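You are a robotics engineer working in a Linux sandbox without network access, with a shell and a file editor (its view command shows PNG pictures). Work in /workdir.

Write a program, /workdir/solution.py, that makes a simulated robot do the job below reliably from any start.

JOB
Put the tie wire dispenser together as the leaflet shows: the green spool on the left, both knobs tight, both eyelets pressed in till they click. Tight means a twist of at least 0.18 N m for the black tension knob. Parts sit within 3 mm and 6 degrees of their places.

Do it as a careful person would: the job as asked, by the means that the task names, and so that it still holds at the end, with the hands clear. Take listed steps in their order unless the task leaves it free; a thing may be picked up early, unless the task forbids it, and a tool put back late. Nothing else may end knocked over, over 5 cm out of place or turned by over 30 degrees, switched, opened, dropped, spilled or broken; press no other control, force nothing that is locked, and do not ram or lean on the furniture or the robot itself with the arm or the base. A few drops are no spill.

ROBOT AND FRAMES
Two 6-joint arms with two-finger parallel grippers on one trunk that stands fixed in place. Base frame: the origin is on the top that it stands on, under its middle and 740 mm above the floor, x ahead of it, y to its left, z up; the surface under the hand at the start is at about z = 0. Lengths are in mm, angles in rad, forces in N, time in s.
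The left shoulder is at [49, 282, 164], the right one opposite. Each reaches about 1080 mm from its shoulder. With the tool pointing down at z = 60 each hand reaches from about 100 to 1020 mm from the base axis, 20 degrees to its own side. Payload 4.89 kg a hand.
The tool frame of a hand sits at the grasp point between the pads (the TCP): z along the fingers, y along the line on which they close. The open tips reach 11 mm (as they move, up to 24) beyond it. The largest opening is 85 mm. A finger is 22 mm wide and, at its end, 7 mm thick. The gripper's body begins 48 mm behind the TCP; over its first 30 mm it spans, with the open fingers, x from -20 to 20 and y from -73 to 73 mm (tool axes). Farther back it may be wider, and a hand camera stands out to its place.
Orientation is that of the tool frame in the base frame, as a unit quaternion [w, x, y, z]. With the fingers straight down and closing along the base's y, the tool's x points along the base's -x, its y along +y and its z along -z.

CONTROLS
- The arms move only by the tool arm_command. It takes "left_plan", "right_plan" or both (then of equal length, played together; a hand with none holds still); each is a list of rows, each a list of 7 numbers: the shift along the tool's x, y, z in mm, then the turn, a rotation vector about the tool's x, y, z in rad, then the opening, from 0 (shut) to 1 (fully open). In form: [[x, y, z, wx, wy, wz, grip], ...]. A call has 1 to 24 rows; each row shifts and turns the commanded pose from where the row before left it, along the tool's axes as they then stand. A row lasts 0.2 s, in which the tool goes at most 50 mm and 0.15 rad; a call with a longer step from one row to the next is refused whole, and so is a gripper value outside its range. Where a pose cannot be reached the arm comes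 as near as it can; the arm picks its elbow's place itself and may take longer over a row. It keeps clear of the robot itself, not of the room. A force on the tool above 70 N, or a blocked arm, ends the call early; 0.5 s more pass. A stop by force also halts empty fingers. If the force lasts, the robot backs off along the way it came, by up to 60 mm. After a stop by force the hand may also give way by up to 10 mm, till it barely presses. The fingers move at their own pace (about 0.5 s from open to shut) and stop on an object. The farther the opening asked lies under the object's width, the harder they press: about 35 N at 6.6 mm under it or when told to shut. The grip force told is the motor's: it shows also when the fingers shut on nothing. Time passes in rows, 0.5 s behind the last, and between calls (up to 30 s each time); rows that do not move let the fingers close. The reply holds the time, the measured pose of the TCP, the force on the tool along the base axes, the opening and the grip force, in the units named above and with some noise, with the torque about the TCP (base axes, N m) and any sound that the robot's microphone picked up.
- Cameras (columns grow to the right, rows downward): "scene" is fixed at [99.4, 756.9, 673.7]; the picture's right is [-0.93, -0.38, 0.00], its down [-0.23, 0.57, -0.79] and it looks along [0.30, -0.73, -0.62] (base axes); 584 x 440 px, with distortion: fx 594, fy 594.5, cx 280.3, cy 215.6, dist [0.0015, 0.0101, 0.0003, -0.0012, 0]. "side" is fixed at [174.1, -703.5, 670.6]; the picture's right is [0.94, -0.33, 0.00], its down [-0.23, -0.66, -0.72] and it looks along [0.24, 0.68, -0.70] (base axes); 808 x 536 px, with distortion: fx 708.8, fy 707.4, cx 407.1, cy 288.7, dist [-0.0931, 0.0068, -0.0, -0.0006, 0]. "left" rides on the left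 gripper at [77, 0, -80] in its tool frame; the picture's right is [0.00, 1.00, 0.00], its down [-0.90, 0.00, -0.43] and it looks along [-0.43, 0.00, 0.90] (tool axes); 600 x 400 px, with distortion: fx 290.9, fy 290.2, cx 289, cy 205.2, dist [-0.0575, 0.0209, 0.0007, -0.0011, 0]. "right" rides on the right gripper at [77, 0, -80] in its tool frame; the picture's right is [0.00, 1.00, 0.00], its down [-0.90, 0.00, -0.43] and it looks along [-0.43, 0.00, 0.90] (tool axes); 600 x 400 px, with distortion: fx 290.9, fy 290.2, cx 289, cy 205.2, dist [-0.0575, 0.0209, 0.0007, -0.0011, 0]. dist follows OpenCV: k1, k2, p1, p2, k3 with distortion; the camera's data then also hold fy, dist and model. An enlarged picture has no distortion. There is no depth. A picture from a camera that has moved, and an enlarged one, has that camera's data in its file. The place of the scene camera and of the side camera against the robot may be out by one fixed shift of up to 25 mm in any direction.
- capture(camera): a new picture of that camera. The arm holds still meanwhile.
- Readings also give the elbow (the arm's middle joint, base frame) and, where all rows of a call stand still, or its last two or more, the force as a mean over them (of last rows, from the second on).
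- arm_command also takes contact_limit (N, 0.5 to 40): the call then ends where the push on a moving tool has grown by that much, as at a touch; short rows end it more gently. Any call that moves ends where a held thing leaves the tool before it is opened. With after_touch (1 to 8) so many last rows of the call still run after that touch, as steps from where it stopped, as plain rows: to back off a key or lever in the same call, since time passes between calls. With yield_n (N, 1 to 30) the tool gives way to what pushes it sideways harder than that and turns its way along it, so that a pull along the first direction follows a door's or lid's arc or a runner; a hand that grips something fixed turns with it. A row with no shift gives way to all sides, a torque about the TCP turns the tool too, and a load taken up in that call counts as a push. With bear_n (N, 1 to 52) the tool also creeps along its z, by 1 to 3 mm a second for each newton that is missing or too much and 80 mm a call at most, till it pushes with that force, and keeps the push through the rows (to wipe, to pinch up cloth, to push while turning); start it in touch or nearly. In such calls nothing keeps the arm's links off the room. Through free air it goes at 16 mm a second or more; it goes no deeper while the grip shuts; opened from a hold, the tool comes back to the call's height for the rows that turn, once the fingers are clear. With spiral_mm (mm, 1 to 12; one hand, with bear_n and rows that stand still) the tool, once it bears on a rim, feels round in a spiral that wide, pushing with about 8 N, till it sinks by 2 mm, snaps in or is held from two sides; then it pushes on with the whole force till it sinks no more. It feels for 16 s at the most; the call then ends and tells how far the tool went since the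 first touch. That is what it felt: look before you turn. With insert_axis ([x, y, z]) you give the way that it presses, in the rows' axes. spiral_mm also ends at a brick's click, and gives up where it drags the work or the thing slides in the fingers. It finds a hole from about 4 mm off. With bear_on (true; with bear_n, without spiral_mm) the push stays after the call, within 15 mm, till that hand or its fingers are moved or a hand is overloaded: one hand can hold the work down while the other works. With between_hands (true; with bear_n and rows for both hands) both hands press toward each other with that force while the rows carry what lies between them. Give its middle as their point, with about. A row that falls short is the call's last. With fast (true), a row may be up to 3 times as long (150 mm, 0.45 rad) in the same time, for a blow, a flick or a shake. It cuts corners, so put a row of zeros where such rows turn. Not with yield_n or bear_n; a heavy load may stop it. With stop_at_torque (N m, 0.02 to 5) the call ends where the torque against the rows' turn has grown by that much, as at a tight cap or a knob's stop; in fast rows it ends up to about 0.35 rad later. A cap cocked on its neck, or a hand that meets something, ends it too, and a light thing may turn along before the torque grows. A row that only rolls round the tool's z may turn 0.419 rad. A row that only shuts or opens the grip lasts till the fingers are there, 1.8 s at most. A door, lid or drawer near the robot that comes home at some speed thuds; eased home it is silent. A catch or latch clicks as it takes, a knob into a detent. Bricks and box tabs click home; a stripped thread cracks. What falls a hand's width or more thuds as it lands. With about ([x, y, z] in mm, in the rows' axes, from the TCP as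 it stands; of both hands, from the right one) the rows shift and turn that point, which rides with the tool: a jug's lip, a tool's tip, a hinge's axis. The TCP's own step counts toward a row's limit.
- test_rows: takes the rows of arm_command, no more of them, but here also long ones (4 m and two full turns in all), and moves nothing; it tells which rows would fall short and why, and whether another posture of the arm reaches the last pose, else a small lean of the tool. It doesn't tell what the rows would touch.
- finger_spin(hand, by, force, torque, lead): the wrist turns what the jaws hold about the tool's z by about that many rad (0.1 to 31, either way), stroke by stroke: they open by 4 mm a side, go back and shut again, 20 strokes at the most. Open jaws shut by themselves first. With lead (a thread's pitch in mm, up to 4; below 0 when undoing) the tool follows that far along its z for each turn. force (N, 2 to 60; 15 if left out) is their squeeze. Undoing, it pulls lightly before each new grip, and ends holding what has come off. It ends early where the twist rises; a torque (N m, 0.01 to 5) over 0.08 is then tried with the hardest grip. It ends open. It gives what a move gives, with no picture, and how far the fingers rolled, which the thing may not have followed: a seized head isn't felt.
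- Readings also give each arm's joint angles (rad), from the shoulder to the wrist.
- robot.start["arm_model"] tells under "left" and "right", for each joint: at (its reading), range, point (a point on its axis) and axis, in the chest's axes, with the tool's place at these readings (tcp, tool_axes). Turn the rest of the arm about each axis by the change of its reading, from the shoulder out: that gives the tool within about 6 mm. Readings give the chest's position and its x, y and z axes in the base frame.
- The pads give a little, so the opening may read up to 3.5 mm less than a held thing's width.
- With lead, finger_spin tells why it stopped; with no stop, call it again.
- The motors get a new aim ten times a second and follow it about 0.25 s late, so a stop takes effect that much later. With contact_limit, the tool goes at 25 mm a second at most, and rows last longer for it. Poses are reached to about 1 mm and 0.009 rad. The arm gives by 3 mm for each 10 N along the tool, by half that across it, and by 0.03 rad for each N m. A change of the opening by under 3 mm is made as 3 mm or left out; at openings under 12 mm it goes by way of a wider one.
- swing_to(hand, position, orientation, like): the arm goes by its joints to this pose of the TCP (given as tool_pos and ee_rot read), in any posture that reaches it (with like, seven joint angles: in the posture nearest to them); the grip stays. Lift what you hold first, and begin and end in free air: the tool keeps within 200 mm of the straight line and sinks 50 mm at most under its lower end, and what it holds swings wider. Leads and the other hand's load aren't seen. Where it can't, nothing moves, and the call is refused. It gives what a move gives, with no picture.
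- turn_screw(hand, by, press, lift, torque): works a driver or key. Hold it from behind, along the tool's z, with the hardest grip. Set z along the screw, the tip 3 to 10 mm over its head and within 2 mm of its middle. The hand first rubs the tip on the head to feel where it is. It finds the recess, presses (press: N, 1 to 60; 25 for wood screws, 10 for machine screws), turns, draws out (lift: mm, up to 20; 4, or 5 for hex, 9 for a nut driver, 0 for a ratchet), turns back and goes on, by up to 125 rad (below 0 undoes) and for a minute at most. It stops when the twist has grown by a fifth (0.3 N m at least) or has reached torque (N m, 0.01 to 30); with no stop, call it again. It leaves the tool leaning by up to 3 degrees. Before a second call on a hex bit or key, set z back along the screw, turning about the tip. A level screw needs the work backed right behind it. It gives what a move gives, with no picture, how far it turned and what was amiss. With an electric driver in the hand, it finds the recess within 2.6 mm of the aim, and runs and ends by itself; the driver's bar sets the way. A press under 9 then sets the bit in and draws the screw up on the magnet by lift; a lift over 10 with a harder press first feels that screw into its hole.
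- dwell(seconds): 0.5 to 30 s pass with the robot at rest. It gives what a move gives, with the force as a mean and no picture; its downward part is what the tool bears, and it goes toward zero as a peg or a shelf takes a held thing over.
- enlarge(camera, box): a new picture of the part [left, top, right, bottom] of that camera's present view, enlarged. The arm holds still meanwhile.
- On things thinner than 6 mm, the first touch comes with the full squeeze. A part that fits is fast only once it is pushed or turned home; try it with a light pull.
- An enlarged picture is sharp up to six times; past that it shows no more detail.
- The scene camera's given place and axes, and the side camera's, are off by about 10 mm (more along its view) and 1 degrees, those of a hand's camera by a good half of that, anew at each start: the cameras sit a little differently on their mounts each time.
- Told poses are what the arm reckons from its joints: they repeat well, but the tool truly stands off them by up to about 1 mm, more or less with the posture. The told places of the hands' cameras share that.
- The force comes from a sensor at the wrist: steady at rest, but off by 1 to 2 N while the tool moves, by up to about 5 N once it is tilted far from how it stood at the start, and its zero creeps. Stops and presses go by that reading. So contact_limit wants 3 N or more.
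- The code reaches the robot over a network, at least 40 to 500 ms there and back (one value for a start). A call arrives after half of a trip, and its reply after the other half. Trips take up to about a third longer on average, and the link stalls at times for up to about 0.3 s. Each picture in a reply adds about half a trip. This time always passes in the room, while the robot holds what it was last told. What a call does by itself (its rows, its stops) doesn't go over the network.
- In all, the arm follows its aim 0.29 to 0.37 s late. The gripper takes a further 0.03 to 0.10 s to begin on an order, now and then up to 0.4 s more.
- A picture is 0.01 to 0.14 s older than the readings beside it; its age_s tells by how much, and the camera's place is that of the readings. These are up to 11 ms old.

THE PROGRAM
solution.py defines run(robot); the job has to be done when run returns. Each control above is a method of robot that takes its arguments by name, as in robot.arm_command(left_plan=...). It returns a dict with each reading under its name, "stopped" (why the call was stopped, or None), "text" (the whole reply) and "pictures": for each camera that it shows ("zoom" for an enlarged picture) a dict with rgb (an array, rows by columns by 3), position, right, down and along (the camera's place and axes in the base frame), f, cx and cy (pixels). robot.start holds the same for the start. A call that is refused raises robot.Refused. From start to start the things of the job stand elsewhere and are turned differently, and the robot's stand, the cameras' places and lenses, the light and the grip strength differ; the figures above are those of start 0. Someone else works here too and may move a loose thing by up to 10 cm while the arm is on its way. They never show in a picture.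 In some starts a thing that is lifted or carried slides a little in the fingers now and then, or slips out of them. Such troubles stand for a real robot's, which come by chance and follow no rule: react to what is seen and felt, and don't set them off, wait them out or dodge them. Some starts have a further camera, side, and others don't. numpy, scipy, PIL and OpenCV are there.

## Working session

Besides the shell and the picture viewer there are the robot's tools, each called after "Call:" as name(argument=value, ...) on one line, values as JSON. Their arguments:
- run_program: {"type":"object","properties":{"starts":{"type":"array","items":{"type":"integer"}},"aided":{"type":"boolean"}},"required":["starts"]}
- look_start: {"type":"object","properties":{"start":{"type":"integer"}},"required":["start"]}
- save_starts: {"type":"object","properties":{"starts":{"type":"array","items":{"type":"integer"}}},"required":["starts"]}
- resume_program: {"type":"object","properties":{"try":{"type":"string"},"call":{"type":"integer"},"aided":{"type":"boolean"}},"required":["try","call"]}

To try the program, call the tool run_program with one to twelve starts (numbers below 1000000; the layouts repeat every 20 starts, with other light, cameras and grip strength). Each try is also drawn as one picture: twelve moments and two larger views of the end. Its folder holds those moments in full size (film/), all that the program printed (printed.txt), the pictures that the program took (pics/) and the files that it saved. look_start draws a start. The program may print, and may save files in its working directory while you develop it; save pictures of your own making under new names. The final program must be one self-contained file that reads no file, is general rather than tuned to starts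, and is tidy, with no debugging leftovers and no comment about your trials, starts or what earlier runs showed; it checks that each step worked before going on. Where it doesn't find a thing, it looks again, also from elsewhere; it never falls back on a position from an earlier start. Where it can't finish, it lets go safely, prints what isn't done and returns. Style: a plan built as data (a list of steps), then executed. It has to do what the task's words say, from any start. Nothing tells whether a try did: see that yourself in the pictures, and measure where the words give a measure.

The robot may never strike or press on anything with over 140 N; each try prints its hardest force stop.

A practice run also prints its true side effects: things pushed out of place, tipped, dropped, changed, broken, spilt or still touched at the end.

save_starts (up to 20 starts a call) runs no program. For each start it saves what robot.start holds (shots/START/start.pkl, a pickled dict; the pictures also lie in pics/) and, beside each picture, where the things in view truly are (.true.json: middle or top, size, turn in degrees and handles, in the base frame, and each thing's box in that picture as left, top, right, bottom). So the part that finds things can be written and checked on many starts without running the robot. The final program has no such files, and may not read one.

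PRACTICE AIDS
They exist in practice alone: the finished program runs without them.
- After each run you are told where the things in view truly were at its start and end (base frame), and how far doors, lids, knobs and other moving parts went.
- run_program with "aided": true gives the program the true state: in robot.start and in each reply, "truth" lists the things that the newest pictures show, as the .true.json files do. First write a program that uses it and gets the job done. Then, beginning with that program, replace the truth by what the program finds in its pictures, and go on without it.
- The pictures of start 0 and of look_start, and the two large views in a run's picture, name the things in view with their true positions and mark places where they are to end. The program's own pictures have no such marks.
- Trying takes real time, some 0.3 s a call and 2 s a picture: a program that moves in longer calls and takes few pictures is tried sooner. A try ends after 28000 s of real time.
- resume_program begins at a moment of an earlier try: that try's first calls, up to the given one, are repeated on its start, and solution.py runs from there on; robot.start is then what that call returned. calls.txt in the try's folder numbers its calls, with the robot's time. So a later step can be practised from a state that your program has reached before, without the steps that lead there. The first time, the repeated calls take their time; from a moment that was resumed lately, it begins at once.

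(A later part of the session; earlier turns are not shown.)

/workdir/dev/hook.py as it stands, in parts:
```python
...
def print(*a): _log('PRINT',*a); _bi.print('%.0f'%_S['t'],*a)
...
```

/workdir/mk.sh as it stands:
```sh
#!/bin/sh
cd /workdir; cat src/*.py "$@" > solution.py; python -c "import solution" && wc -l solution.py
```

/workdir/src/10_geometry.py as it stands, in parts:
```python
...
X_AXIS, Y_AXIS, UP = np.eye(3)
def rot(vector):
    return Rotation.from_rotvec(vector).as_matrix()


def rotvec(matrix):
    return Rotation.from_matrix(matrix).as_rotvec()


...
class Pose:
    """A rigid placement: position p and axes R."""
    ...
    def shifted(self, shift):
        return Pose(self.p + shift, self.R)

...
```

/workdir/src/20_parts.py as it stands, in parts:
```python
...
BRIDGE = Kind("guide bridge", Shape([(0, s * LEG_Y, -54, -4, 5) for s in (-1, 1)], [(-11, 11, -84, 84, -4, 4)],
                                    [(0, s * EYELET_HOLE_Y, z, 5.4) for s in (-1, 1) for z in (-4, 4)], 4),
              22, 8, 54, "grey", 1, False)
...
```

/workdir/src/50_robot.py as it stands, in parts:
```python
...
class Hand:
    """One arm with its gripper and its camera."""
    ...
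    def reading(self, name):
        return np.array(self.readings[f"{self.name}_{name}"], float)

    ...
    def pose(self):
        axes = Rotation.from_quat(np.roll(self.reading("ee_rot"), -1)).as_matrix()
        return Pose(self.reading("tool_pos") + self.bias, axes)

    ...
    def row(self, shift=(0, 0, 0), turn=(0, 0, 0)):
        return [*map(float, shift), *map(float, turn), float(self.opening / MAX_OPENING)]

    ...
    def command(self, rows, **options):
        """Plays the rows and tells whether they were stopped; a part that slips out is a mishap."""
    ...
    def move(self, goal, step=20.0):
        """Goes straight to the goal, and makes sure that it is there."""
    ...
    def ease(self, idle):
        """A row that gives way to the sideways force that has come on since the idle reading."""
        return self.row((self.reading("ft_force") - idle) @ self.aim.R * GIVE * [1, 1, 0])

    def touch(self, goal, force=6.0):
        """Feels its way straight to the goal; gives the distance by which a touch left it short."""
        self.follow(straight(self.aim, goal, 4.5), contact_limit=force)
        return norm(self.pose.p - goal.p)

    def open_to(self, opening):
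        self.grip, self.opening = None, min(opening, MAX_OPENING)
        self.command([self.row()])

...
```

```bash
cd /workdir && cat src/30_vision.py; cat dev/ld.py
```

```text
# ---------------------------------------------------------------------------
# Pictures: edges, colours, and fitting shapes to them
# ---------------------------------------------------------------------------
class View:
    """An enlarged picture of a hand's camera.

    mount corrects the camera's told place, tones are taken against the reference,
    and screens are things known to stand in the way.
    """

    def __init__(self, picture, mount=Pose(), reference=(0, 0, 0), screens=()):
        u, _, vt = np.linalg.svd(np.array([picture[axis] for axis in ("right", "down", "along")]).T)
        self.told = Pose(picture["position"], u @ vt)
        self.camera = self.told @ mount
        self.f, self.middle = picture["f"], np.array([picture["cx"], picture["cy"]])
        self.size = np.array(picture["rgb"].shape[1::-1])
        self.screens = list(screens)
        level = np.log(cv2.GaussianBlur(picture["rgb"].astype(np.float32), (0, 0), 0.9) + 18)
        light = level.mean(2)
        hue = cv2.GaussianBlur(level - light[..., None], (0, 0), 0.9)
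        self.tones = np.dstack([light, 1.6 * (hue[..., 0] - hue[..., 1]), 2.4 * hue[..., 2]])
        self.tones -= np.float32(reference)
        self.edge_maps = lru_cache(4)(self.edge_maps)

    def project(self, points):
        x = self.camera.local(points)
        return self.f * x[..., :2] / np.maximum(x[..., 2:], 1) + self.middle

    def on_level(self, pixels, z):
        """Where the rays through the pixels meet the level z."""
        x = (np.asarray(pixels, float) - self.middle) / self.f
        ray = np.concatenate([x, np.ones_like(x[..., :1])], -1) @ self.camera.R.T
        return self.camera.p + ray * (z - self.camera.p[2]) / np.minimum(ray[..., 2:], -0.05)

    def shows(self, pixels, margin=4):
        return ((pixels > margin) & (pixels < self.size - 1 - margin)).all(-1)

    def grain(self, point):
        """The size of a pixel at that point."""
        return max(self.camera.local(point)[2], 1) / self.f

    def sample(self, image, pixels):
        pixels = pixels.astype(np.float32)
        return cv2.remap(image, pixels[..., 0], pixels[..., 1], cv2.INTER_LINEAR, borderMode=cv2.BORDER_REPLICATE)

    def outline(self, thing):
        """A thing's visible edge points, their pixels and normals, and how many there should be to judge it by."""
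        points, tangents = thing.edges(self.camera.p)
        pixels = self.project(points)
        along = self.project(points + 0.1 * tangents) - pixels
        shown = self.shows(pixels) & (norm(along) > 0.03 / self.grain(thing.pose.p))
        due = max(0.7 * shown.sum(), 30)
        for screen in self.screens:
            shown[shown] = ~screen.hides(points[shown], self.camera.p, 1.0)
        return points[shown], pixels[shown], unit(along[shown])[:, ::-1] * [1, -1], max(shown.sum(), due)

    def trace(self, pixels, normals, reach):
        """Offset and strength of the likeliest edge within reach pixels along each normal."""
        steps = np.arange(-reach - 2, reach + 3)
        track = pixels[:, None] + steps[:, None] * normals[:, None]
        across = normals[:, None, ::-1] * [1, -1]
        profile = np.mean([self.sample(self.tones, track + s * across) for s in (-1.5, 0, 1.5)], axis=0)
        slope = norm(profile[:, 2:] - profile[:, :-2]) / 2
        before, here, after = slope[:, :-2], slope[:, 1:-1], slope[:, 2:]
        offset = steps[2:-2] + 0.5 * (before - after) / np.minimum(before - 2 * here + after, -1e-9)
        peak = (here >= before) & (here > after) & (here > 0.012)
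        merit = peak * np.sqrt(np.minimum(here, 0.15)) * np.exp(-0.5 * (offset / (0.6 * reach)) ** 2)
        best = np.arange(len(pixels)), merit.argmax(1)
        return offset[best], here[best] * (merit[best] > 0)

    def misfit(self, thing, reach):
        """Edge points, their gaps (mm) to the picture's edges, the gaps' gradients, and weights."""
        points, pixels, normals, _ = self.outline(thing)
        if len(points) == 0:
            return points, np.zeros(0), points, np.zeros(0)
        grain = self.grain(points.mean(0))
        offset, strength = self.trace(pixels, normals, int(np.clip(reach / grain, 2, 40)))
        x = self.camera.local(points)
        gradient = np.column_stack([normals, -np.sum(normals * x[:, :2], 1) / x[:, 2]])
        gradient *= grain * self.f / x[:, 2:]
        return points, np.where(strength > 0, offset * grain, 0), gradient, np.minimum(strength / 0.05, 1)

    def match(self, thing):
        """The share, 0 to 1, of a thing's outline that the picture bears out, give or take a millimetre.

        Edges of each bearing count alike, so that long sides can't make up for missing ends.
        """
        tolerance = max(0.4, 0.9 * self.grain(thing.pose.p))
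        thing = fit(thing, [self], (4 * tolerance,), (1, 1) + (FIXED,) * 4, self.camera.R)
        _, gap, gradient, weight = self.misfit(thing, 2 * tolerance)
        normals = unit(gradient[:, :2])
        shares = np.sum(normals @ np.linalg.inv(normals.T @ normals + 0.1 * np.eye(2)) * normals, 1) / 2
        return shares @ (np.sqrt(weight) * np.exp(-0.5 * (gap / tolerance) ** 2)) * len(gap) / self.outline(thing)[3]

    def edge_maps(self, shrink):
        """For eight directions, how near each pixel of the shrunk picture lies to such an edge."""
        tones = cv2.resize(self.tones, None, fx=1 / shrink, fy=1 / shrink, interpolation=cv2.INTER_AREA)
        gx, gy = (cv2.Sobel(tones, cv2.CV_32F, dx, 1 - dx) / 8 for dx in (1, 0))
        xx, xy, yy = (gx * gx).sum(2), (gx * gy).sum(2), (gy * gy).sum(2)
        bearing, strength = 0.5 * np.arctan2(2 * xy, xx - yy), np.sqrt(xx + yy)
        grid = np.dstack(np.meshgrid(*map(np.arange, strength.shape[::-1])))
        normal = np.dstack([np.cos(bearing), np.sin(bearing)])
        crest = (strength >= self.sample(strength, grid + normal)) & (strength >= self.sample(strength, grid - normal))
        value = crest * np.clip((strength - 0.008) / 0.04, 0, 1)
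        maps = [cv2.dilate((value * np.cos(bearing - k * np.pi / 8) ** 16).astype(np.float32), CROSS) for k in range(8)]
        return np.array([cv2.GaussianBlur(m, (0, 0), 0.8) for m in maps])


CROSS = cv2.getStructuringElement(cv2.MORPH_CROSS, (3, 3))
FREE, FIXED = 0.0, 1e4
LEVER = 30.0        # mm that a turn of one radian counts as


def robust_step(jacobian, gap, weight, scale, stiffness, strain):
    """A least-squares step that discounts outliers and is drawn toward undoing the strain."""
    step = np.zeros(len(stiffness))
    for _ in range(6):
        w = weight / (1 + ((gap - jacobian @ step) / scale) ** 2)
        step = np.linalg.solve(jacobian.T @ (jacobian * w[:, None]) + np.diag(stiffness + 0.03),
                               jacobian.T @ (w * gap) - stiffness * strain)
    return step


def fit(thing, views, reaches, stiffness=(FREE,) * 6, axes=np.eye(3)):
    """Moves a thing till its outline lies on the pictures' edges, looking within each reach (mm) in turn.

    stiffness ties it to where it was: along, then about, the given axes.
    Several pictures may disagree a little: each is given an offset of its own.
    """
    start, offsets = thing.pose, np.zeros((len(views), 2))
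    stiffness = np.concatenate([stiffness, np.full(offsets.size, 4.0 if len(views) > 1 else FIXED)])
    for reach in reaches:
        pose = thing.pose
        found = [view.misfit(thing.moved(pose.shifted(view.camera.R[:, :2] @ offset)), reach)
                 for view, offset in zip(views, offsets)]
        points, gap, weight = (np.concatenate([f[i] for f in found]) for i in (0, 1, 3))
        gradient = np.concatenate([f[2] @ view.camera.R.T for f, view in zip(found, views)])
        jacobian = np.hstack([gradient @ axes, np.cross(points - pose.p, gradient) @ axes / LEVER,
                              block_diag(*[f[2][:, :2] for f in found])])
        strain = np.concatenate([(pose.p - start.p) @ axes, rotvec(pose.R @ start.R.T) @ axes * LEVER, *offsets])
        step = robust_step(jacobian, gap, weight, max(0.15, reach / 4), stiffness, strain)
        thing = thing.moved(Pose(pose.p + axes @ step[:3], rot(axes @ step[3:6] / LEVER) @ pose.R))
        offsets += step[6:].reshape(-1, 2)
    return thing


def sweep(view, guesses, span, cell, keep):
    """Slides each guess across the picture by up to span (mm), in cells of that size; gives the best few."""
    grain = view.grain(guesses[0].pose.p)
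    shrink = max(1.0, round(2 * cell / grain) / 2)
    cells = int(span / grain / shrink) + 1
    maps = np.pad(view.edge_maps(shrink), [(0, 0), (cells, cells), (cells, cells)])
    windows = np.lib.stride_tricks.sliding_window_view(maps, (2 * cells + 1,) * 2, axis=(1, 2))
    results = []
    for guess in guesses:
        _, pixels, normals, due = view.outline(guess)
        if len(pixels) < 20:
            continue
        u, v = np.minimum((pixels + 0.5) / shrink, np.array(windows.shape[2:0:-1]) - 1).astype(int).T
        direction = np.round(np.arctan2(normals[:, 1], normals[:, 0]) * 8 / np.pi).astype(int) % 8
        votes = windows[direction, v, u].sum(0) / due
        row, column = np.unravel_index(votes.argmax(), votes.shape)
        shift = (np.array([column, row]) - cells) * shrink * view.grain(guess.pose.p)
        results.append((votes.max(), guess.moved(guess.pose.shifted(view.camera.R[:, :2] @ shift))))
    return [thing for _, thing in sorted(results, key=lambda r: -r[0])[:keep]]


def triangulate(guess, views, span, cell):
    """Moves a guess to where the rays meet along which it best fits each picture."""
    normal, moment = np.eye(3) / 200, guess.pose.p / 200
    for view in views:
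        for seen in sweep(view, [guess], span, cell, 1):
            ray = unit(seen.pose.p - view.camera.p)
            across = np.eye(3) - np.outer(ray, ray)
            normal, moment = normal + across, moment + across @ seen.pose.p
    return guess.moved(Pose(np.linalg.solve(normal, moment), guess.pose.R))


def calibrate(foot, views):
    """Fits the foot's place and the camera's mount together; gives both."""
    foot, sightings = foot.moved(Pose([*foot.pose.p[:2], BOARD_TOP], foot.pose.R)), []
    for view in views:
        guesses = [foot.moved(Pose(foot.pose.p + view.camera.z * depth, rot(UP * yaw) @ foot.pose.R))
                   for depth in np.linspace(-18, 18, 7) for yaw in (-0.035, 0, 0.035)]
        fits = [fit(guess, [view], (2.5, 2, 1.5, 1.5, 1, 1), (0, 0, 0, 2, 2, 0))
                for guess in sweep(view, guesses, 25, 1.0, 3)]
        sightings.append(view.camera.inverse() @ max(fits or [foot], key=view.match).pose)
    mount, strain = Pose(), np.zeros(10)
    lever = np.array([1, 1, 1, 80, 1, 1, 1, 200, 200, 200])
    stiffness = np.array([0, 0, 2, 0] + [0.03] * 6)
    for turn, scale in enumerate((20, 4, 1, 0.5, 0.4, 0.3, 0.25, 0.2, 0.15, 0.15)):
        rows = []
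        for view, sighting in zip(views, sightings):
            view.camera = view.told @ mount
            seen = view.camera @ sighting if turn < 3 else foot.pose
            points, gap, local, weight = view.misfit(foot.moved(seen), min(4 * scale, 1.5))
            gradient = local @ view.camera.R.T
            gap = gap + np.sum(gradient * (points - foot.pose.world(seen.local(points))), 1)
            rows.append(np.column_stack([gap, weight, gradient, np.cross(points - foot.pose.p, gradient)[:, 2],
                                         -local, np.cross(local, view.camera.local(points))]))
        rows = np.concatenate(rows)
        step = robust_step(rows[:, 2:] / lever, rows[:, 0], rows[:, 1], scale, stiffness, strain)
        strain += step
        step = step / lever
        foot = foot.moved(Pose(foot.pose.p + step[:3], rot(UP * step[3]) @ foot.pose.R))
        mount = mount @ Pose(step[4:7], rot(step[7:]))
    for view in views:
        view.camera = view.told @ mount
    return foot, mount
import pickle,sys,glob,time,re
for f in sorted(glob.glob('/workdir/src/*.py')): exec(compile(open(f).read(),f,'exec'))
np.set_printoptions(precision=2,suppress=True,linewidth=200)
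class _U(pickle.Unpickler):
    def persistent_load(s,p):
        k=p[0]
        if k=='K': return s.K[p[1]]
        if k=='S': return s.K[p[1]].shape
        if k=='G': return globals()[p[1]]
        if k=='N': return Shape(p[1],p[2],spacing=p[3])
        if k=='P': return Pose(p[1],p[2])
        if k=='T': return Thing(p[1],p[2],p[3])
        if k=='V':
            pic=dict(p[1]); pic['rgb']=cv2.imdecode(pic['rgb'],1); v=View(pic,Pose(*p[2]),p[3],p[4]); v.tool=p[5]; v.picture=pic; v.mount=Pose(*p[2]); v.reference=p[3]; return v
def ld(run,n):
    u=_U(open(f'/workdir/runs/{run}/v{n:03d}.pkl','rb')); u.K=KINDS if run>'014' else (GREEN_SPOOL,BARE_SPOOL,PAD,COLLAR,KNOB,EYELET,BRIDGE); return u.load()
def draw(v,things,text=''):
    im=(255*(v.picture['rgb'][...,::-1]/255.)**.7).astype(np.uint8).copy()
    for t in things:
        for u in v.outline(t)[1]: cv2.circle(im,tuple((u*16).astype(int)),18,(0,255,0),-1,cv2.LINE_AA,4)
    cv2.putText(im,text,(4,24),0,.7,(0,255,255),2); return im
def save(ims,c=2):
    ims=[cv2.resize(i,(600,400)) for i in ims]
    while len(ims)%c: ims.append(np.zeros_like(ims[0]))
    im=np.vstack([np.hstack(ims[i:i+c]) for i in range(0,len(ims),c)])
    if c==3: im=cv2.resize(im,None,fx=.75,fy=.75,interpolation=cv2.INTER_AREA)
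    cv2.imwrite('/workdir/v/m.jpg',im,[1,88])
def err(t,truth):
    L=[x for x in truth if (t.kind.name.split()[-1] if t.kind else 'foot') in x['name'] and 'centre' in x]
    if not L: return np.full(3,np.nan)
    c=t.middle if t.kind else t.pose.p+[0,0,48]
    return min((c-x['centre'] for x in L),key=norm)
```

```bash
cd /workdir && grep -n "put_in left <seat guide bridge" runs/027_start1012/log.txt; awk '/put_in left <seat guide bridge/{f=1} f{print; n++} n>62{exit}' runs/027_start1012/log.txt | cut -c1-260; head -3 runs/027_start1012/calls.txt
```

```text
679: 753.9   > put_in left <seat guide bridge +0>
 753.9   > put_in left <seat guide bridge +0>
 753.9    > carry left <goal [333.3  79.9  84.1]>
 753.9     > hover left <goal [333.3  79.9  84.1]>
 753.9      > travel left [243.6 105.8 165.1] z[ 0. -0. -1.]
 757.8       c440 L 13  [243.7 106.8 165.2] F [ 0.2 -0.2 -1.5] Tz 0.020 w 22.1 g 19.8 j6 -0.93   
 757.8     < hover <placing [333.3  79.9  84.1] drop 0>
 757.8     > measure_load left
 757.8      #091 fit_held <guide bridge [243.3  81.  145.2] z[0.    0.006 1.   ]> -> <guide bridge [243.8  80.6 143.9] z[-0.     0.013  1.   ]> m 0.83 err [ 0.8 -0.8 -1.1] tilt 1/1  2.8s
 757.8     < measure_load 0.01
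 757.8    < carry <placing [333.3  79.9  84.1] drop 0>
 757.8    > measure_dispenser left <seat guide bridge +0>
 757.8     #092 refit <thing [375.8  79.   14.3] z[-0.  0.  1.]> -> <thing [375.1  76.9  14.3] z[-0.  0.  1.]> m 0.68   0.2s
 757.8    < measure_dispenser [375.1  76.9  14.3] z[-0.  0.  1.]
 763.6    c443 L 5  [333.4 103.5 165.4] F [ 0.2  0.5 -1.9] Tz 0.030 w 22.1 g 20.5 j6 -1.05   
 765.0    c444 L 3  [332.9 103.5 124.9] F [-0.1 -0.1 -1.5] Tz 0.030 w 22.1 g 19.8 j6 -1.05   
 766.5    c445 L 5 {'contact_limit': 5.5} [333.7 103.5 118.9] F [ 0.7  1.9 -1. ] Tz 0.080 w 22.1 g 20.0 j6 -1.04  stopped in row 4 (left hand): the force on the tool changed by as much as was asked; the commanded pose now lies on the row's line, as far along a
 768.3    c446 L 4 {'contact_limit': 6.5} [333.2 103.7 134.5] F [ 0.3  0.3 -1.3] Tz 0.010 w 22.1 g 19.4 j6 -1.05   
 768.3    > carry left <goal [333.3  79.9  84.1]>
 768.3     > hover left <goal [333.3  79.9  84.1]>
 768.3      > travel left [243.1 105.9 166.5] z[-0.     0.007 -1.   ]
 770.7       c448 L 6  [242.7 107.1 166.2] F [ 0.6  0.2 -1.3] Tz 0.030 w 22.1 g 19.8 j6 -0.92   
 770.7     < hover <placing [333.3  79.9  84.1] drop 0>
 770.7     > measure_load left
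 770.7      #093 fit_held <guide bridge [242.7  81.3 144.6] z[ 0.003 -0.001  1.   ]> -> <guide bridge [242.6  81.2 144.4] z[ 0.002 -0.001  1.   ]> m 0.79 err [ 0.6 -1.7 -1.6] tilt 0/0  0.3s
 770.7     < measure_load 0.00
 770.7    < carry <placing [333.3  79.9  84.1] drop 0>
 770.7    > measure_dispenser left <seat guide bridge +0>
 770.7     #094 refit <thing [375.8  79.   14.3] z[-0.  0.  1.]> -> <thing [374.9  76.9  14.3] z[-0.  0.  1.]> m 0.56   0.2s
 770.7    < measure_dispenser [374.9  76.9  14.3] z[-0.  0.  1.]
 774.0    c451 L 5  [333.5 103.8 166.3] F [-0.1  0.3 -1.5] Tz 0.020 w 22.1 g 19.6 j6 -1.05   
 775.5    c452 L 3  [333.5 103.6 124.8] F [ 0.   0.1 -1.4] Tz 0.040 w 22.1 g 19.7 j6 -1.04   
 777.0    c453 L 5 {'contact_limit': 5.5} [333.1 103.2 119.6] F [ 0.7  0.2 -1.2] Tz 0.030 w 22.1 g 20.0 j6 -1.04  stopped in row 3 (left hand): the force on the tool changed by as much as was asked; the commanded pose now lies on the row's line, as far along a
 780.6    c454 L 2 {'bear_n': 9, 'spiral_mm': 3, 'insert_axis': [-0.008617959885382899, -0.00149695061911789, 0.9999392435604235]} [333.4 104.3 104.3] F [-0.3  0.1  0.6] Tz 0.040 w 22.1 g 19.9 j6 -1.04  stopped in row 2 (left hand): it sank and bears again, or
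 780.6   > let_go left 60
 781.9    c455 L 1  [333.4 104.4 104.3] F [0.2 0.  0.1] Tz 0.060 w 34.3 g 0.0 j6 -1.04   
 783.7    c456 L 5  [332.8 104.6 164.5] F [ 0.3 -0.4 -0.5] Tz 0.010 w 34.3 g 0.2 j6 -1.04   
 783.7   > find_seated left <seat guide bridge +0>
 783.7    #095 refit <guide bridge [334.1  79.4  84.2] z[-0.  0.  1.]> -> <guide bridge [333.2  79.3  84.3] z[-0.  0.  1.]> m 0.78 err [ 0.2 -0.7  0.3] tilt 0/0  0.2s
 783.7   < find_seated <guide bridge [333.2  79.3  84.3] z[-0.  0.  1.]>
 783.7  > place <seat guide eyelet +48>
 783.7   > fetch <seat guide eyelet +48>
 783.7    > inspect right <guide eyelet [ 398.2 -148.3   35.3] z[0. 0. 1.]>
 788.4     c459 L 15  [368.8 559.9 402.1] F [0.4 0.2 0.1] Tz 0.030 w 84.8 g 0.0 j6 -0.83   
 788.4     > travel right [ 391.8 -159.2  142.9] z[ 0.  0. -1.] 85.00
 792.4      c461 R 14  [ 391.3 -159.2  142.6] F [ 0.2 -0.8  0.1] Tz 0.010 w 85.3 g 0.1 j6 -0.70   
 792.4     #096 recognise <guide eyelet [ 398.2 -148.3   35.3] z[0. 0. 1.]> -> <guide eyelet [ 398.  -148.    27.6] z[0. 0. 1.]> m 0.82 err [-0.  -0.   1.1] tilt 0/5  0.6s
 792.4     > travel right [ 387.  -141.7  135.2] z[ 0.  0. -1.] 85.00
 797.6      c464 R 14  [ 386.5 -141.7  134.5] F [ 0.1 -0.3 -0.2] Tz 0.020 w 85.3 g 0.0 j6 0.91   
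 797.6     #097 recognise <guide eyelet [ 398.  -148.    27.6] z[0. 0. 1.]> -> <guide eyelet [ 398.6 -147.3   26.2] z[0.055 0.063 0.997]> m 0.89 0.82 err [ 0.4  0.5 -0.3] tilt 5/5  1.3s
 797.6    < inspect <guide eyelet [ 398.5 -147.2   26.6] z[0.055 0.063 0.997]>
 797.6    > pick_up <guide eyelet [ 398.5 -147.2   26.6] z[0.055 0.063 0.997]> <seat guide eyelet +48> <goal [333.8 127.9  93.1]> right
 797.6     > plan_fetch <guide eyelet [ 398.5 -147.2   26.6] z[0.055 0.063 0.997]> <seat guide eyelet +48> <goal [333.8 127.9  93.1]> right
 797.6     < plan_fetch <pick right <top tau 0 held [ 0.   0.  20.6] z[ 0.  0. -1.]> open 36 <goal [333.8 127.9  93.1]> cost 0.1>
 797.6     > grasp right <guide eyelet [ 398.5 -147.2   26.6] z[0.055 0.063 0.997]> <top tau 0 held [ 0.   0.  20.6] z[ 0.  0. -1.]> 36 <guide eyelet [ 398.5 -147.2   26.6] z[0.055 0.063 0.997]>
 797.6      > travel right [ 402.9 -142.1  106.9] z[-0.055 -0.063 -0.997] 36 [[ 399.6 -145.9   47.1] z[-0.055 -0.063 -0.997]]
 802.4       c467 R 8  [ 402.6 -142.4  106.5] F [-0.2  0.1  0.1] Tz -0.010 w 35.9 g 0.1 j6 0.13   
 802.4      #098 refit <guide eyelet [ 398.5 -147.2   26.6] z[0.055 0.063 0.997]> -> <guide eyelet [ 398.4 -147.    26.6] z[0.055 0.063 0.997]> m 0.84 err [0.2 0.7 0.1] tilt 5/5  0.0s
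 804.2      c469 R 2  [ 400.  -144.3   70.7] F [ 0.1  0.2 -0.1] Tz 0.010 w 35.9 g 0.2 j6 0.13   
 806.3      c470 R 6 {'contact_limit': 6.0} [ 398.8 -145.9   46.5] F [ 0.4  0.  -0.4] Tz 0.020 w 35.9 g 0.0 j6 0.13   
 807.6      c471 R 1  [ 399.  -145.9   46.3] F [ 0.   0.1 -0.2] Tz 0.020 w 18.5 g 19.5 j6 0.12   
 809.6     c472 R 6 {'contact_limit': 6.5} [ 399.  -146.1   72.7] F [-0.4  0.4 -0.8] Tz 0.010 w 18.5 g 19.8 j6 0.12   
 809.6    < pick_up <pick right <top tau 0 held [ 0.   0.  20.6] z[ 0.  0. -1.]> open 36 <goal [333.8 127.9  93.1]> cost 0.1>
 809.6   < fetch right
1 1.4 s arm_command
2 3.1 s arm_command
3 3.4 s test_rows
```

```bash
cd /workdir && cat > dev/x1.py <<'EOF'

def run(robot):
    class R:
        start=dict(robot.start,pictures={'left':None}); 
        def __getattr__(s,n): return getattr(robot,n)
    r=R(); hand=Hand(r,'left',dict(r.start)); hand.opening=0; hand.kind=BRIDGE
    np.set_printoptions(precision=2,suppress=True,linewidth=200)
    top=hand.pose; top=Pose([333.4,104.3,124.8],top.R)
    def st(tag): print('   %-10s'%tag,hand.pose.p-top.p,'rot',np.degrees(rotvec(hand.pose.R@top.R.T)),'F',hand.reading('ft_force'),'T',hand.reading('ft_torque'),(hand.readings['stopped'] or '')[31:110])
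    for dx,dy,yaw in [(0,0,0),(0,0,0.6),(0,0,-0.6),(0,0,1.2),(0,0,-1.2),(1.5,1.5,1.5),(-1.5,-1.5,-1.5),(-2,1,2),(2,-1,-2),(0,0,0)]:
        print('trial',dx,dy,yaw)
        above=Pose(top.p+[dx,dy,0],rot(UP*np.radians(yaw))@top.R)
        hand.move(above.shifted(UP*4)); hand.move(above); idle=hand.reading('ft_force')*[1,1,0]; st('above')
        hand.touch(above.shifted(-UP*22),5.5); st('touch')
        highest=106.8
        if hand.pose.p[2]>highest:
            hand.command([hand.row()]*2,bear_n=9,spiral_mm=3,insert_axis=list(map(float,-UP@above.R))); st('spiral')
        for turn in (0.012,0.012,0.012,-0.048,-0.012,-0.012):
            if hand.pose.p[2]<=highest: break
            hand.command([hand.ease(idle),hand.row(turn=UP*turn)]+[hand.row()]*3,bear_n=7); st('turn %.3f'%turn)
        print('  ->','IN' if hand.pose.p[2]<=highest else 'FAIL')
        s=hand.touch(hand.aim.shifted(UP*(130-hand.pose.p[2])),14); st('lift')
        if s>4: print('caught'); hand.command([hand.ease(idle)]); s=hand.touch(hand.aim.shifted(UP*(130-hand.pose.p[2])),20); st('lift')
EOF
./mk.sh dev/x1.py
```

```text
2040 solution.py
```

Call:
resume_program(try="027_start1012", call=452, aided=true)

```text
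start 1012: the program crashed; ended at 877 s after 51 calls; force stops 0; side effects: none; picture: runs/028_start1012/film.png
truly, at the start (base frame, mm): wire guide bridge middle [478.0, -240.0, 27.0], turned -150.0 degrees; cork brake pad middle [278.0, 462.0, 19.0], turned -96.0 degrees; green wire spool middle [424.0, 433.0, 39.0], turned -15.0 degrees; blue thrust collar middle [187.0, 293.0, 6.0], turned 107.0 degrees; cork brake pad middle [337.0, 220.0, 19.0], turned -16.0 degrees; bare wire spool middle [438.0, 312.0, 39.0], turned -166.0 degrees; blue thrust collar middle [232.0, 394.0, 20.0], turned 161.0 degrees; black tension knob middle [242.0, -140.0, 22.0], turned -19.0 degrees; white guide eyelet middle [398.0, -148.0, 23.0], turned 73.0 degrees; black tension knob middle [184.0, -196.0, 8.0], turned 176.0 degrees; white guide eyelet middle [306.0, -164.0, 23.0], turned 137.0 degrees; tie wire leaflet middle [643.0, 144.0, 133.0], turned -88.0 degrees; red dispenser foot middle [375.0, 80.0, 62.0], turned -90.0 degrees; tie wire work board middle [365.0, 80.0, 14.0], turned -90.0 degrees
truly, at the end (base frame, mm): wire guide bridge middle [333.0, 79.0, 59.0], turned 90.0 degrees; cork brake pad middle [401.0, 127.0, 34.0], turned -158.0 degrees; green wire spool middle [402.0, 128.0, 64.0], turned -75.0 degrees; blue thrust collar middle [402.0, 128.0, 95.0], turned 92.0 degrees; cork brake pad middle [402.0, 31.0, 34.0], turned 16.0 degrees; bare wire spool middle [402.0, 31.0, 64.0], turned 164.0 degrees; blue thrust collar middle [402.0, 32.0, 95.0], turned 115.0 degrees; black tension knob middle [402.0, 32.0, 109.0], turned 121.0 degrees; white guide eyelet middle [398.0, -148.0, 23.0], turned 73.0 degrees; black tension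 knob middle [401.0, 128.0, 109.0], turned -16.0 degrees; white guide eyelet middle [306.0, -164.0, 23.0], turned 137.0 degrees; red dispenser foot middle [375.0, 80.0, 62.0], turned -90.0 degrees; tie wire work board middle [365.0, 80.0, 14.0], turned -90.0 degrees; tie wire leaflet middle [643.0, 144.0, 133.0], turned -88.0 degrees
.65] F [-0.7  0.3 -0.2] T [-0.02  0.06 -0.04] t sank and bears again, or is held from two sides; the commanded pose is now th
  -> IN
   lift       [-1.  -0.8  5. ] rot [0.73 0.07 0.81] F [-0.1 -0.1 -1.5] T [0.04 0.01 0.02] 
trial -1.5 -1.5 -1.5
   above      [-1.1 -1.8  0.1] rot [ 0.08 -0.24 -1.14] F [ 0.2  0.3 -1.3] T [-0.02  0.05  0.02] 
   touch      [-0.8 -1.7 -4.4] rot [ 0.08 -0.24 -1.14] F [0.  0.7 0.3] T [-0.01  0.03  0.08] he force on the tool changed by as much as was asked; the commanded pose now li
   spiral     [ -2.7   4.  -12. ] rot [-1.94  0.18 -2.36] F [0.2 0.2 1.4] T [0.01 0.03 0.04] t sank and bears again, or is held from two sides; the commanded pose is now th
   turn 0.012 [ -2.6   4.  -12. ] rot [-1.94  0.34 -2.43] F [-1.   1.1  6. ] T [0.   0.12 0.22] 
   turn 0.012 [ -2.9   4.1 -12.1] rot [-1.94  0.51 -3.16] F [-1.2  0.5  3.5] T [0.04 0.08 0.19] 
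   turn 0.012 [ -3.5   4.1 -12.2] rot [-2.02  0.43 -3.97] F [-1.   1.   5.8] T [0.01 0.16 0.2 ] 
   turn -0.048 [ -2.4   4.2 -12.1] rot [-2.02  0.26 -1.95] F [0.7 0.6 5.6] T [ 0.01 -0.07 -0.17] 
   turn -0.012 [ -2.5   4.3 -12.2] rot [-2.02 -0.23 -1.3 ] F [ 2.1 -0.9  5.1] T [ 0.01 -0.14 -0.21] 
   turn -0.012 [ -1.7   4.1 -12.6] rot [-2.02  0.09 -0.65] F [0.7 0.9 5. ] T [-0.06 -0.09 -0.2 ] 
  -> FAIL
   lift       [ -2.6   4.4 -11.1] rot [-1.62  0.01 -0.49] F [ 0.6 -0.3 -2.5] T [0.21 0.07 0.04] he force on the tool changed by as much as was asked; the commanded pose now li
caught
   lift       [-3.   3.7 -6. ] rot [-2.02  0.42 -0.49] F [-1.3 -2.6 -0.3] T [-0.03  0.06  0.04] he force on the tool changed by as much as was asked; the commanded pose now li
trial -2 1 2
Traceback (most recent call last):
  File "solution.py", line 2030, in run
    hand.move(above.shifted(UP*4)); hand.move(above); idle=hand.reading('ft_force')*[1,1,0]; st('above')
    ~~~~~~~~~^^^^^^^^^^^^^^^^^^^^^
  File "solution.py", line 1309, in move
    self.follow(straight(self.aim, goal, step))
    ~~~~~~~~~~~^^^^^^^^^^^^^^^^^^^^^^^^^^^^^^^^
  File "solution.py", line 1291, in follow
    raise Mishap(f"the {self.name} arm was stopped: {self.readings['stopped']}")
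<run_path>.Mishap: the left arm was stopped: stopped in row 1 (left hand): the held thing left the tool; the commanded pose is now the measured one
```

```bash
cd /workdir && cut -c1-170 runs/028_start1012/printed.txt | head -70
```

```text
trial 0 0 0
   above      [-0.2  0.   0.1] rot [0. 0. 0.] F [ 0.1 -0.2 -1.8] T [0.05 0.02 0.03] 
   touch      [  0.1   0.1 -20.4] rot [0.08 0.08 0.  ] F [ 0.  -0.1  0.3] T [ 0.06 -0.01  0.06] he force on the tool changed by as much as was asked; the commanded pose n
  -> IN
   lift       [-0.2  0.2  5.1] rot [0. 0. 0.] F [-0.2  0.1 -1.9] T [ 0.02 -0.04  0.02] 
trial 0 0 0.6
   above      [-0.3  0.1 -0.5] rot [0.08 0.08 0.49] F [-0.1 -0.1 -1.6] T [ 0.04 -0.01  0.02] 
   touch      [  0.3   0.1 -20.4] rot [-0.   -0.    0.49] F [0.  0.  0.3] T [0.01 0.02 0.05] he force on the tool changed by as much as was asked; the commanded pose now 
  -> IN
   lift       [ 0.1 -0.1  5.6] rot [-0.   -0.    0.49] F [ 0.1  0.1 -1.5] T [0.02 0.04 0.02] 
trial 0 0 -0.6
   above      [-0.1  0.   0.3] rot [ 0.08  0.08 -0.57] F [ 0.6  0.2 -1.4] T [-0.01  0.09  0.05] 
   touch      [ 0.5 -0.2 -6.3] rot [ 0.08  0.08 -0.57] F [-0.2 -0.2 -1.4] T [ 0.03 -0.02  0.04] he force on the tool changed by as much as was asked; the commanded pose n
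   spiral     [  0.3   0.3 -20.6] rot [-0.   -0.16  0.49] F [-0.3  0.2  0.8] T [-0.05 -0.03  0.01] t sank and bears again, or is held from two sides; the commanded pose i
  -> IN
   lift       [-0.2  0.7  5.4] rot [ 0.08 -0.25  0.49] F [-0.1  0.  -1.8] T [0.02 0.01 0.01] 
trial 0 0 1.2
   above      [-0.3 -0.4  0.4] rot [ 0.08 -0.08  0.97] F [ 0.2 -0.3 -1.7] T [0.08 0.04 0.03] 
   touch      [ 0.1 -0.4 -6.3] rot [ 0.08 -0.25  0.97] F [-0.1  0.  -1.4] T [ 0.03 -0.01  0.02] he force on the tool changed by as much as was asked; the commanded pose n
   spiral     [  0.1   0.4 -20.9] rot [-0.73 -0.08  0.32] F [-0.4 -0.9 -0.2] T [0.01 0.11 0.18] t sank and bears again, or is held from two sides; the commanded pose is n
  -> IN
   lift       [-0.1  0.6  5.2] rot [-0.65 -0.16  0.16] F [ 0.  -0.1 -1.7] T [0.04 0.02 0.03] 
trial 0 0 -1.2
   above      [-0.1  0.6  0. ] rot [ 0.25  0.25 -1.3 ] F [ 0.1 -0.2 -1. ] T [0.07 0.04 0.05] 
   touch      [ 0.1  0.2 -6.3] rot [-0.24  0.25 -1.3 ] F [-0.3 -0.1 -1.6] T [ 0.05 -0.04  0.05] he force on the tool changed by as much as was asked; the commanded pose n
   spiral     [  0.3   4.1 -13.3] rot [-1.37  0.58 -1.14] F [ 0.  -0.2  0.1] T [0.04 0.02 0.02] t sank and bears again, or is held from two sides; the commanded pose is n
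   turn 0.012 [  0.4   4.2 -13.4] rot [-1.45  0.66 -1.14] F [-0.9  0.6  5.2] T [0.04 0.1  0.26] 
   turn 0.012 [  0.5   4.2 -13.5] rot [-1.53  0.74 -1.46] F [-1.   0.6  5.4] T [0.02 0.12 0.43] 
   turn 0.012 [  0.    4.3 -13.5] rot [-1.53  0.91 -2.59] F [-0.7  0.9  5.3] T [-0.03  0.15  0.25] 
   turn -0.048 [  0.3   3.7 -14.5] rot [-1.13  0.33 -0.33] F [ 0.6 -0.5  6.3] T [ 0.04 -0.05  0.18] 
   turn -0.012 [  0.3   3.4 -16. ] rot [-1.3   0.17  0.24] F [ 1.1 -4.1  2.9] T [ 0.02 -0.06  0.03] 
   turn -0.012 [  0.3   3.  -18.1] rot [-1.3   0.33  0.65] F [ 1.6 -2.4  2.8] T [ 0.14 -0.01 -0.07] 
  -> IN
   lift       [  0.5   3.3 -16.5] rot [-1.05  0.73  0.81] F [-0.3 -1.5 -2.3] T [ 0.17  0.07 -0.01] he force on the tool changed by as much as was asked; the commanded pos
caught
   lift       [ -0.3   2.8 -14.1] rot [-1.29  0.81  0.73] F [-1.  -1.1 -0.1] T [-0.02  0.11  0.1 ] he force on the tool changed by as much as was asked; the commanded pos
trial 1.5 1.5 1.5
   above      [ 1.7  1.7 -0.2] rot [0.08 0.24 1.78] F [-0.4 -0.4 -0.8] T [ 0.07 -0.05  0.02] 
   touch      [ 1.3  1.1 -3.4] rot [0.32 0.32 1.78] F [ 0.1  0.3 -1.8] T [0.   0.02 0.03] he force on the tool changed by as much as was asked; the commanded pose now li
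   spiral     [ -0.6  -1.  -19.3] rot [0.49 0.16 0.65] F [-0.7  0.3 -0.2] T [-0.02  0.06 -0.04] t sank and bears again, or is held from two sides; the commanded pose is n
  -> IN
   lift       [-1.  -0.8  5. ] rot [0.73 0.07 0.81] F [-0.1 -0.1 -1.5] T [0.04 0.01 0.02] 
trial -1.5 -1.5 -1.5
   above      [-1.1 -1.8  0.1] rot [ 0.08 -0.24 -1.14] F [ 0.2  0.3 -1.3] T [-0.02  0.05  0.02] 
   touch      [-0.8 -1.7 -4.4] rot [ 0.08 -0.24 -1.14] F [0.  0.7 0.3] T [-0.01  0.03  0.08] he force on the tool changed by as much as was asked; the commanded pose now 
   spiral     [ -2.7   4.  -12. ] rot [-1.94  0.18 -2.36] F [0.2 0.2 1.4] T [0.01 0.03 0.04] t sank and bears again, or is held from two sides; the commanded pose is now 
   turn 0.012 [ -2.6   4.  -12. ] rot [-1.94  0.34 -2.43] F [-1.   1.1  6. ] T [0.   0.12 0.22] 
   turn 0.012 [ -2.9   4.1 -12.1] rot [-1.94  0.51 -3.16] F [-1.2  0.5  3.5] T [0.04 0.08 0.19] 
   turn 0.012 [ -3.5   4.1 -12.2] rot [-2.02  0.43 -3.97] F [-1.   1.   5.8] T [0.01 0.16 0.2 ] 
   turn -0.048 [ -2.4   4.2 -12.1] rot [-2.02  0.26 -1.95] F [0.7 0.6 5.6] T [ 0.01 -0.07 -0.17] 
   turn -0.012 [ -2.5   4.3 -12.2] rot [-2.02 -0.23 -1.3 ] F [ 2.1 -0.9  5.1] T [ 0.01 -0.14 -0.21] 
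   turn -0.012 [ -1.7   4.1 -12.6] rot [-2.02  0.09 -0.65] F [0.7 0.9 5. ] T [-0.06 -0.09 -0.2 ] 
  -> FAIL
   lift       [ -2.6   4.4 -11.1] rot [-1.62  0.01 -0.49] F [ 0.6 -0.3 -2.5] T [0.21 0.07 0.04] he force on the tool changed by as much as was asked; the commanded pose n
caught
   lift       [-3.   3.7 -6. ] rot [-2.02  0.42 -0.49] F [-1.3 -2.6 -0.3] T [-0.03  0.06  0.04] he force on the tool changed by as much as was asked; the commanded pose n
trial -2 1 2
Traceback (most recent call last):
  File "solution.py", line 2030, in run
    hand.move(above.shifted(UP*4)); hand.move(above); idle=hand.reading('ft_force')*[1,1,0]; st('above')
    ~~~~~~~~~^^^^^^^^^^^^^^^^^^^^^
  File "solution.py", line 1309, in move
    self.follow(straight(self.aim, goal, step))
    ~~~~~~~~~~~^^^^^^^^^^^^^^^^^^^^^^^^^^^^^^^^
  File "solution.py", line 1291, in follow
    raise Mishap(f"the {self.name} arm was stopped: {self.readings['stopped']}")
```

View /workdir/runs/028_start1012/film.png

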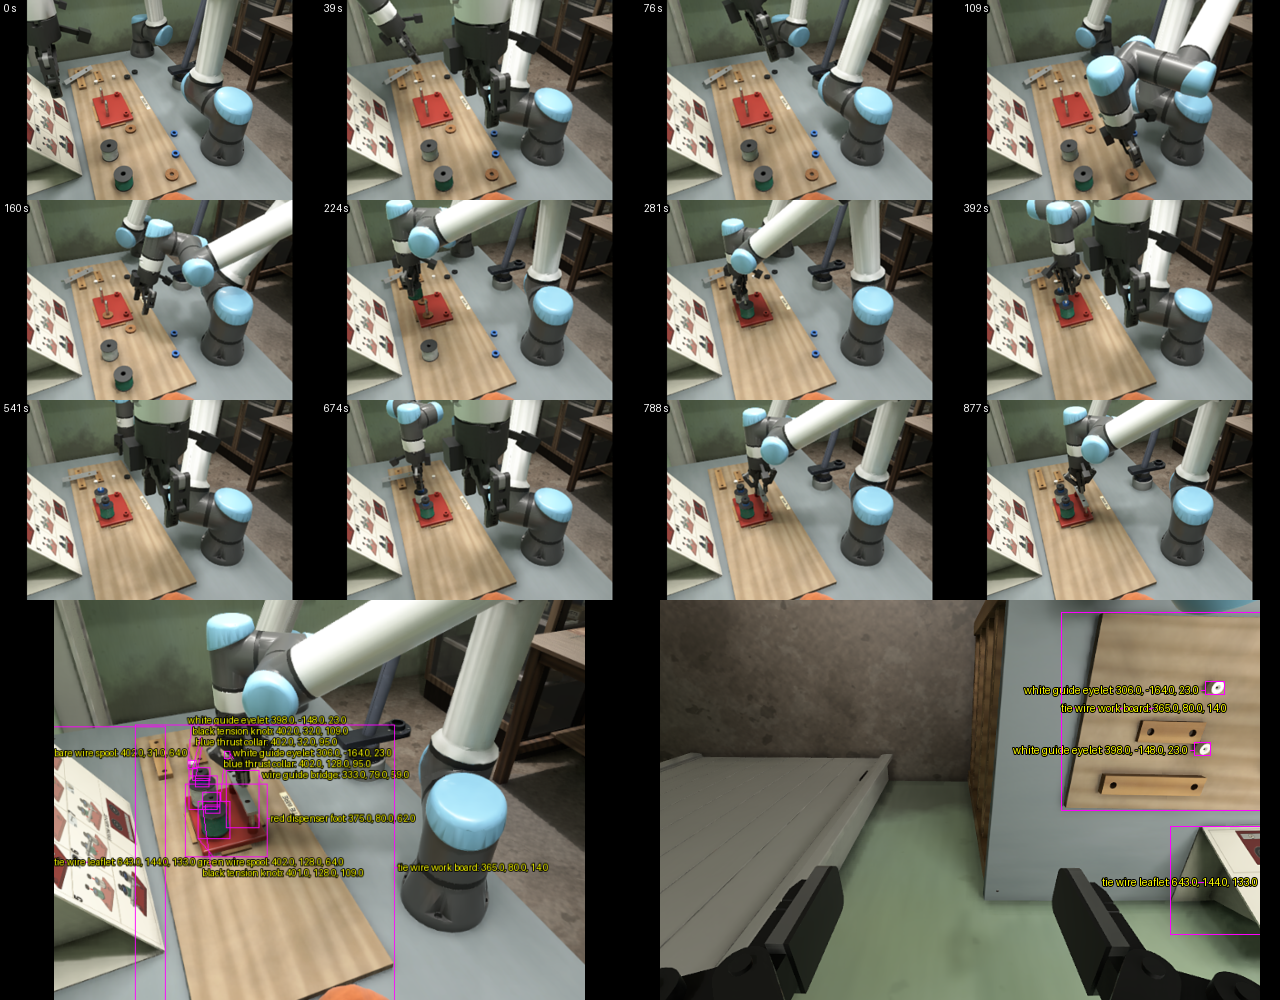

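```bash
cd /workdir && cat > dev/x1.py <<'EOF'

SWINGS = (0.012,) * 4 + (-0.012,) * 12 + (0,) * 3
def run(robot):
    class R:
        start=dict(robot.start,pictures={'left':None}); 
        def __getattr__(s,n): return getattr(robot,n)
    r=R(); hand=Hand(r,'left',dict(r.start)); hand.opening=0; hand.kind=BRIDGE
    np.set_printoptions(precision=2,suppress=True,linewidth=200)
    top=hand.pose; top=Pose([333.4,104.3,124.8],rot(UP*np.radians(0.25))@top.R)
    out=open('x.txt','w')
    def st(tag): print('   %-10s'%tag,hand.pose.p-top.p,'rot',np.degrees(rotvec(hand.pose.R@top.R.T)),'F',hand.reading('ft_force'),'T',hand.reading('ft_torque'),(hand.readings['stopped'] or '')[31:50],file=out,flush=True)
    for dx,dy,yaw,st_y in [(0,0,-1.5,0),(-1.5,-1.5,-1.7,0),(0,0,1.8,0),(1,-1,2.2,-25),(0,1,-1.6,-25),(-1,0,1.6,-25),(0,0,-1.6,22),(0,0,1.8,22),(2,2,-1.2,22),(0,0,0,0)]:
        print('trial',dx,dy,yaw,file=out)
        above=Pose(top.p+[dx,dy+off if 'off' in dir() else dy,0],rot(UP*np.radians(yaw))@top.R)
        hand.move(above.shifted(UP*4)); hand.move(above); idle=hand.reading('ft_force')*[1,1,0]; st('above')
        hand.touch(above.shifted(-UP*22),5.5); st('touch')
        highest=106.8
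        if hand.pose.p[2]>highest:
            hand.command([hand.row()]*2,bear_n=9,spiral_mm=3,insert_axis=list(map(float,-UP@above.R))); st('spiral')
        stuck=hand.pose.p[2]; n=0
        for turn in SWINGS:
            if hand.pose.p[2]<=highest: break
            turn*=hand.pose.p[2]>stuck-1.5; n+=1
            hand.command([hand.ease(idle),hand.row(turn=UP*turn)]+[hand.row()]*3,bear_n=8); st('turn %.3f'%turn)
        print(dx,dy,yaw,'  ->','IN' if hand.pose.p[2]<=highest else 'FAIL',n)
        off=st_y
        hand.open_to(36); hand.move(top.shifted([0,off,5])); s=hand.touch(top.shifted([0,off,-20.5])); hand.open_to(0); st('regrip')
        s=hand.touch(hand.aim.shifted(UP*(130-hand.pose.p[2])),14); st('lift')
        if s>4: print('caught'); return
EOF
./mk.sh dev/x1.py
```

```text
2046 solution.py
```

Call:
resume_program(try="027_start1012", call=452, aided=true)

```text
start 1012: the program ran to its end; ended at 928 s after 90 calls; force stops 0; side effects: none; picture: runs/029_start1012/film.png
truly, at the start (base frame, mm): wire guide bridge middle [478.0, -240.0, 27.0], turned -150.0 degrees; cork brake pad middle [278.0, 462.0, 19.0], turned -96.0 degrees; green wire spool middle [424.0, 433.0, 39.0], turned -15.0 degrees; blue thrust collar middle [187.0, 293.0, 6.0], turned 107.0 degrees; cork brake pad middle [337.0, 220.0, 19.0], turned -16.0 degrees; bare wire spool middle [438.0, 312.0, 39.0], turned -166.0 degrees; blue thrust collar middle [232.0, 394.0, 20.0], turned 161.0 degrees; black tension knob middle [242.0, -140.0, 22.0], turned -19.0 degrees; white guide eyelet middle [398.0, -148.0, 23.0], turned 73.0 degrees; black tension knob middle [184.0, -196.0, 8.0], turned 176.0 degrees; white guide eyelet middle [306.0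, -164.0, 23.0], turned 137.0 degrees; tie wire leaflet middle [643.0, 144.0, 133.0], turned -88.0 degrees; red dispenser foot middle [375.0, 80.0, 62.0], turned -90.0 degrees; tie wire work board middle [365.0, 80.0, 14.0], turned -90.0 degrees
truly, at the end (base frame, mm): wire guide bridge middle [310.0, 91.0, 38.0], turned 90.0 degrees; cork brake pad middle [402.0, 127.0, 34.0], turned -159.0 degrees; green wire spool middle [403.0, 128.0, 64.0], turned -76.0 degrees; blue thrust collar middle [403.0, 128.0, 95.0], turned 91.0 degrees; cork brake pad middle [402.0, 31.0, 34.0], turned 16.0 degrees; bare wire spool middle [403.0, 31.0, 64.0], turned 164.0 degrees; blue thrust collar middle [402.0, 32.0, 95.0], turned 115.0 degrees; black tension knob middle [402.0, 32.0, 109.0], turned 120.0 degrees; white guide eyelet middle [398.0, -148.0, 23.0], turned 73.0 degrees; black tension knob middle [403.0, 128.0, 109.0], turned -17.0 degrees; white guide eyelet middle [306.0, -164.0, 23.0], turned 137.0 degrees; red dispenser foot middle [375.0, 80.0, 62.0], turned -90.0 degrees; tie wire work board middle [365.0, 80.0, 14.0], turned -90.0 degrees; tie wire leaflet middle [643.0, 144.0, 133.0], turned -88.0 degrees
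0 0 -1.5   -> IN 0
-1.5 -1.5 -1.7   -> IN 7
0 0 1.8   -> IN 0
1 -1 2.2   -> IN 0
0 1 -1.6   -> IN 0
-1 0 1.6   -> IN 0
0 0 -1.6   -> IN 0
0 0 1.8   -> IN 0
2 2 -1.2   -> IN 0
0 0 0   -> IN 0
```

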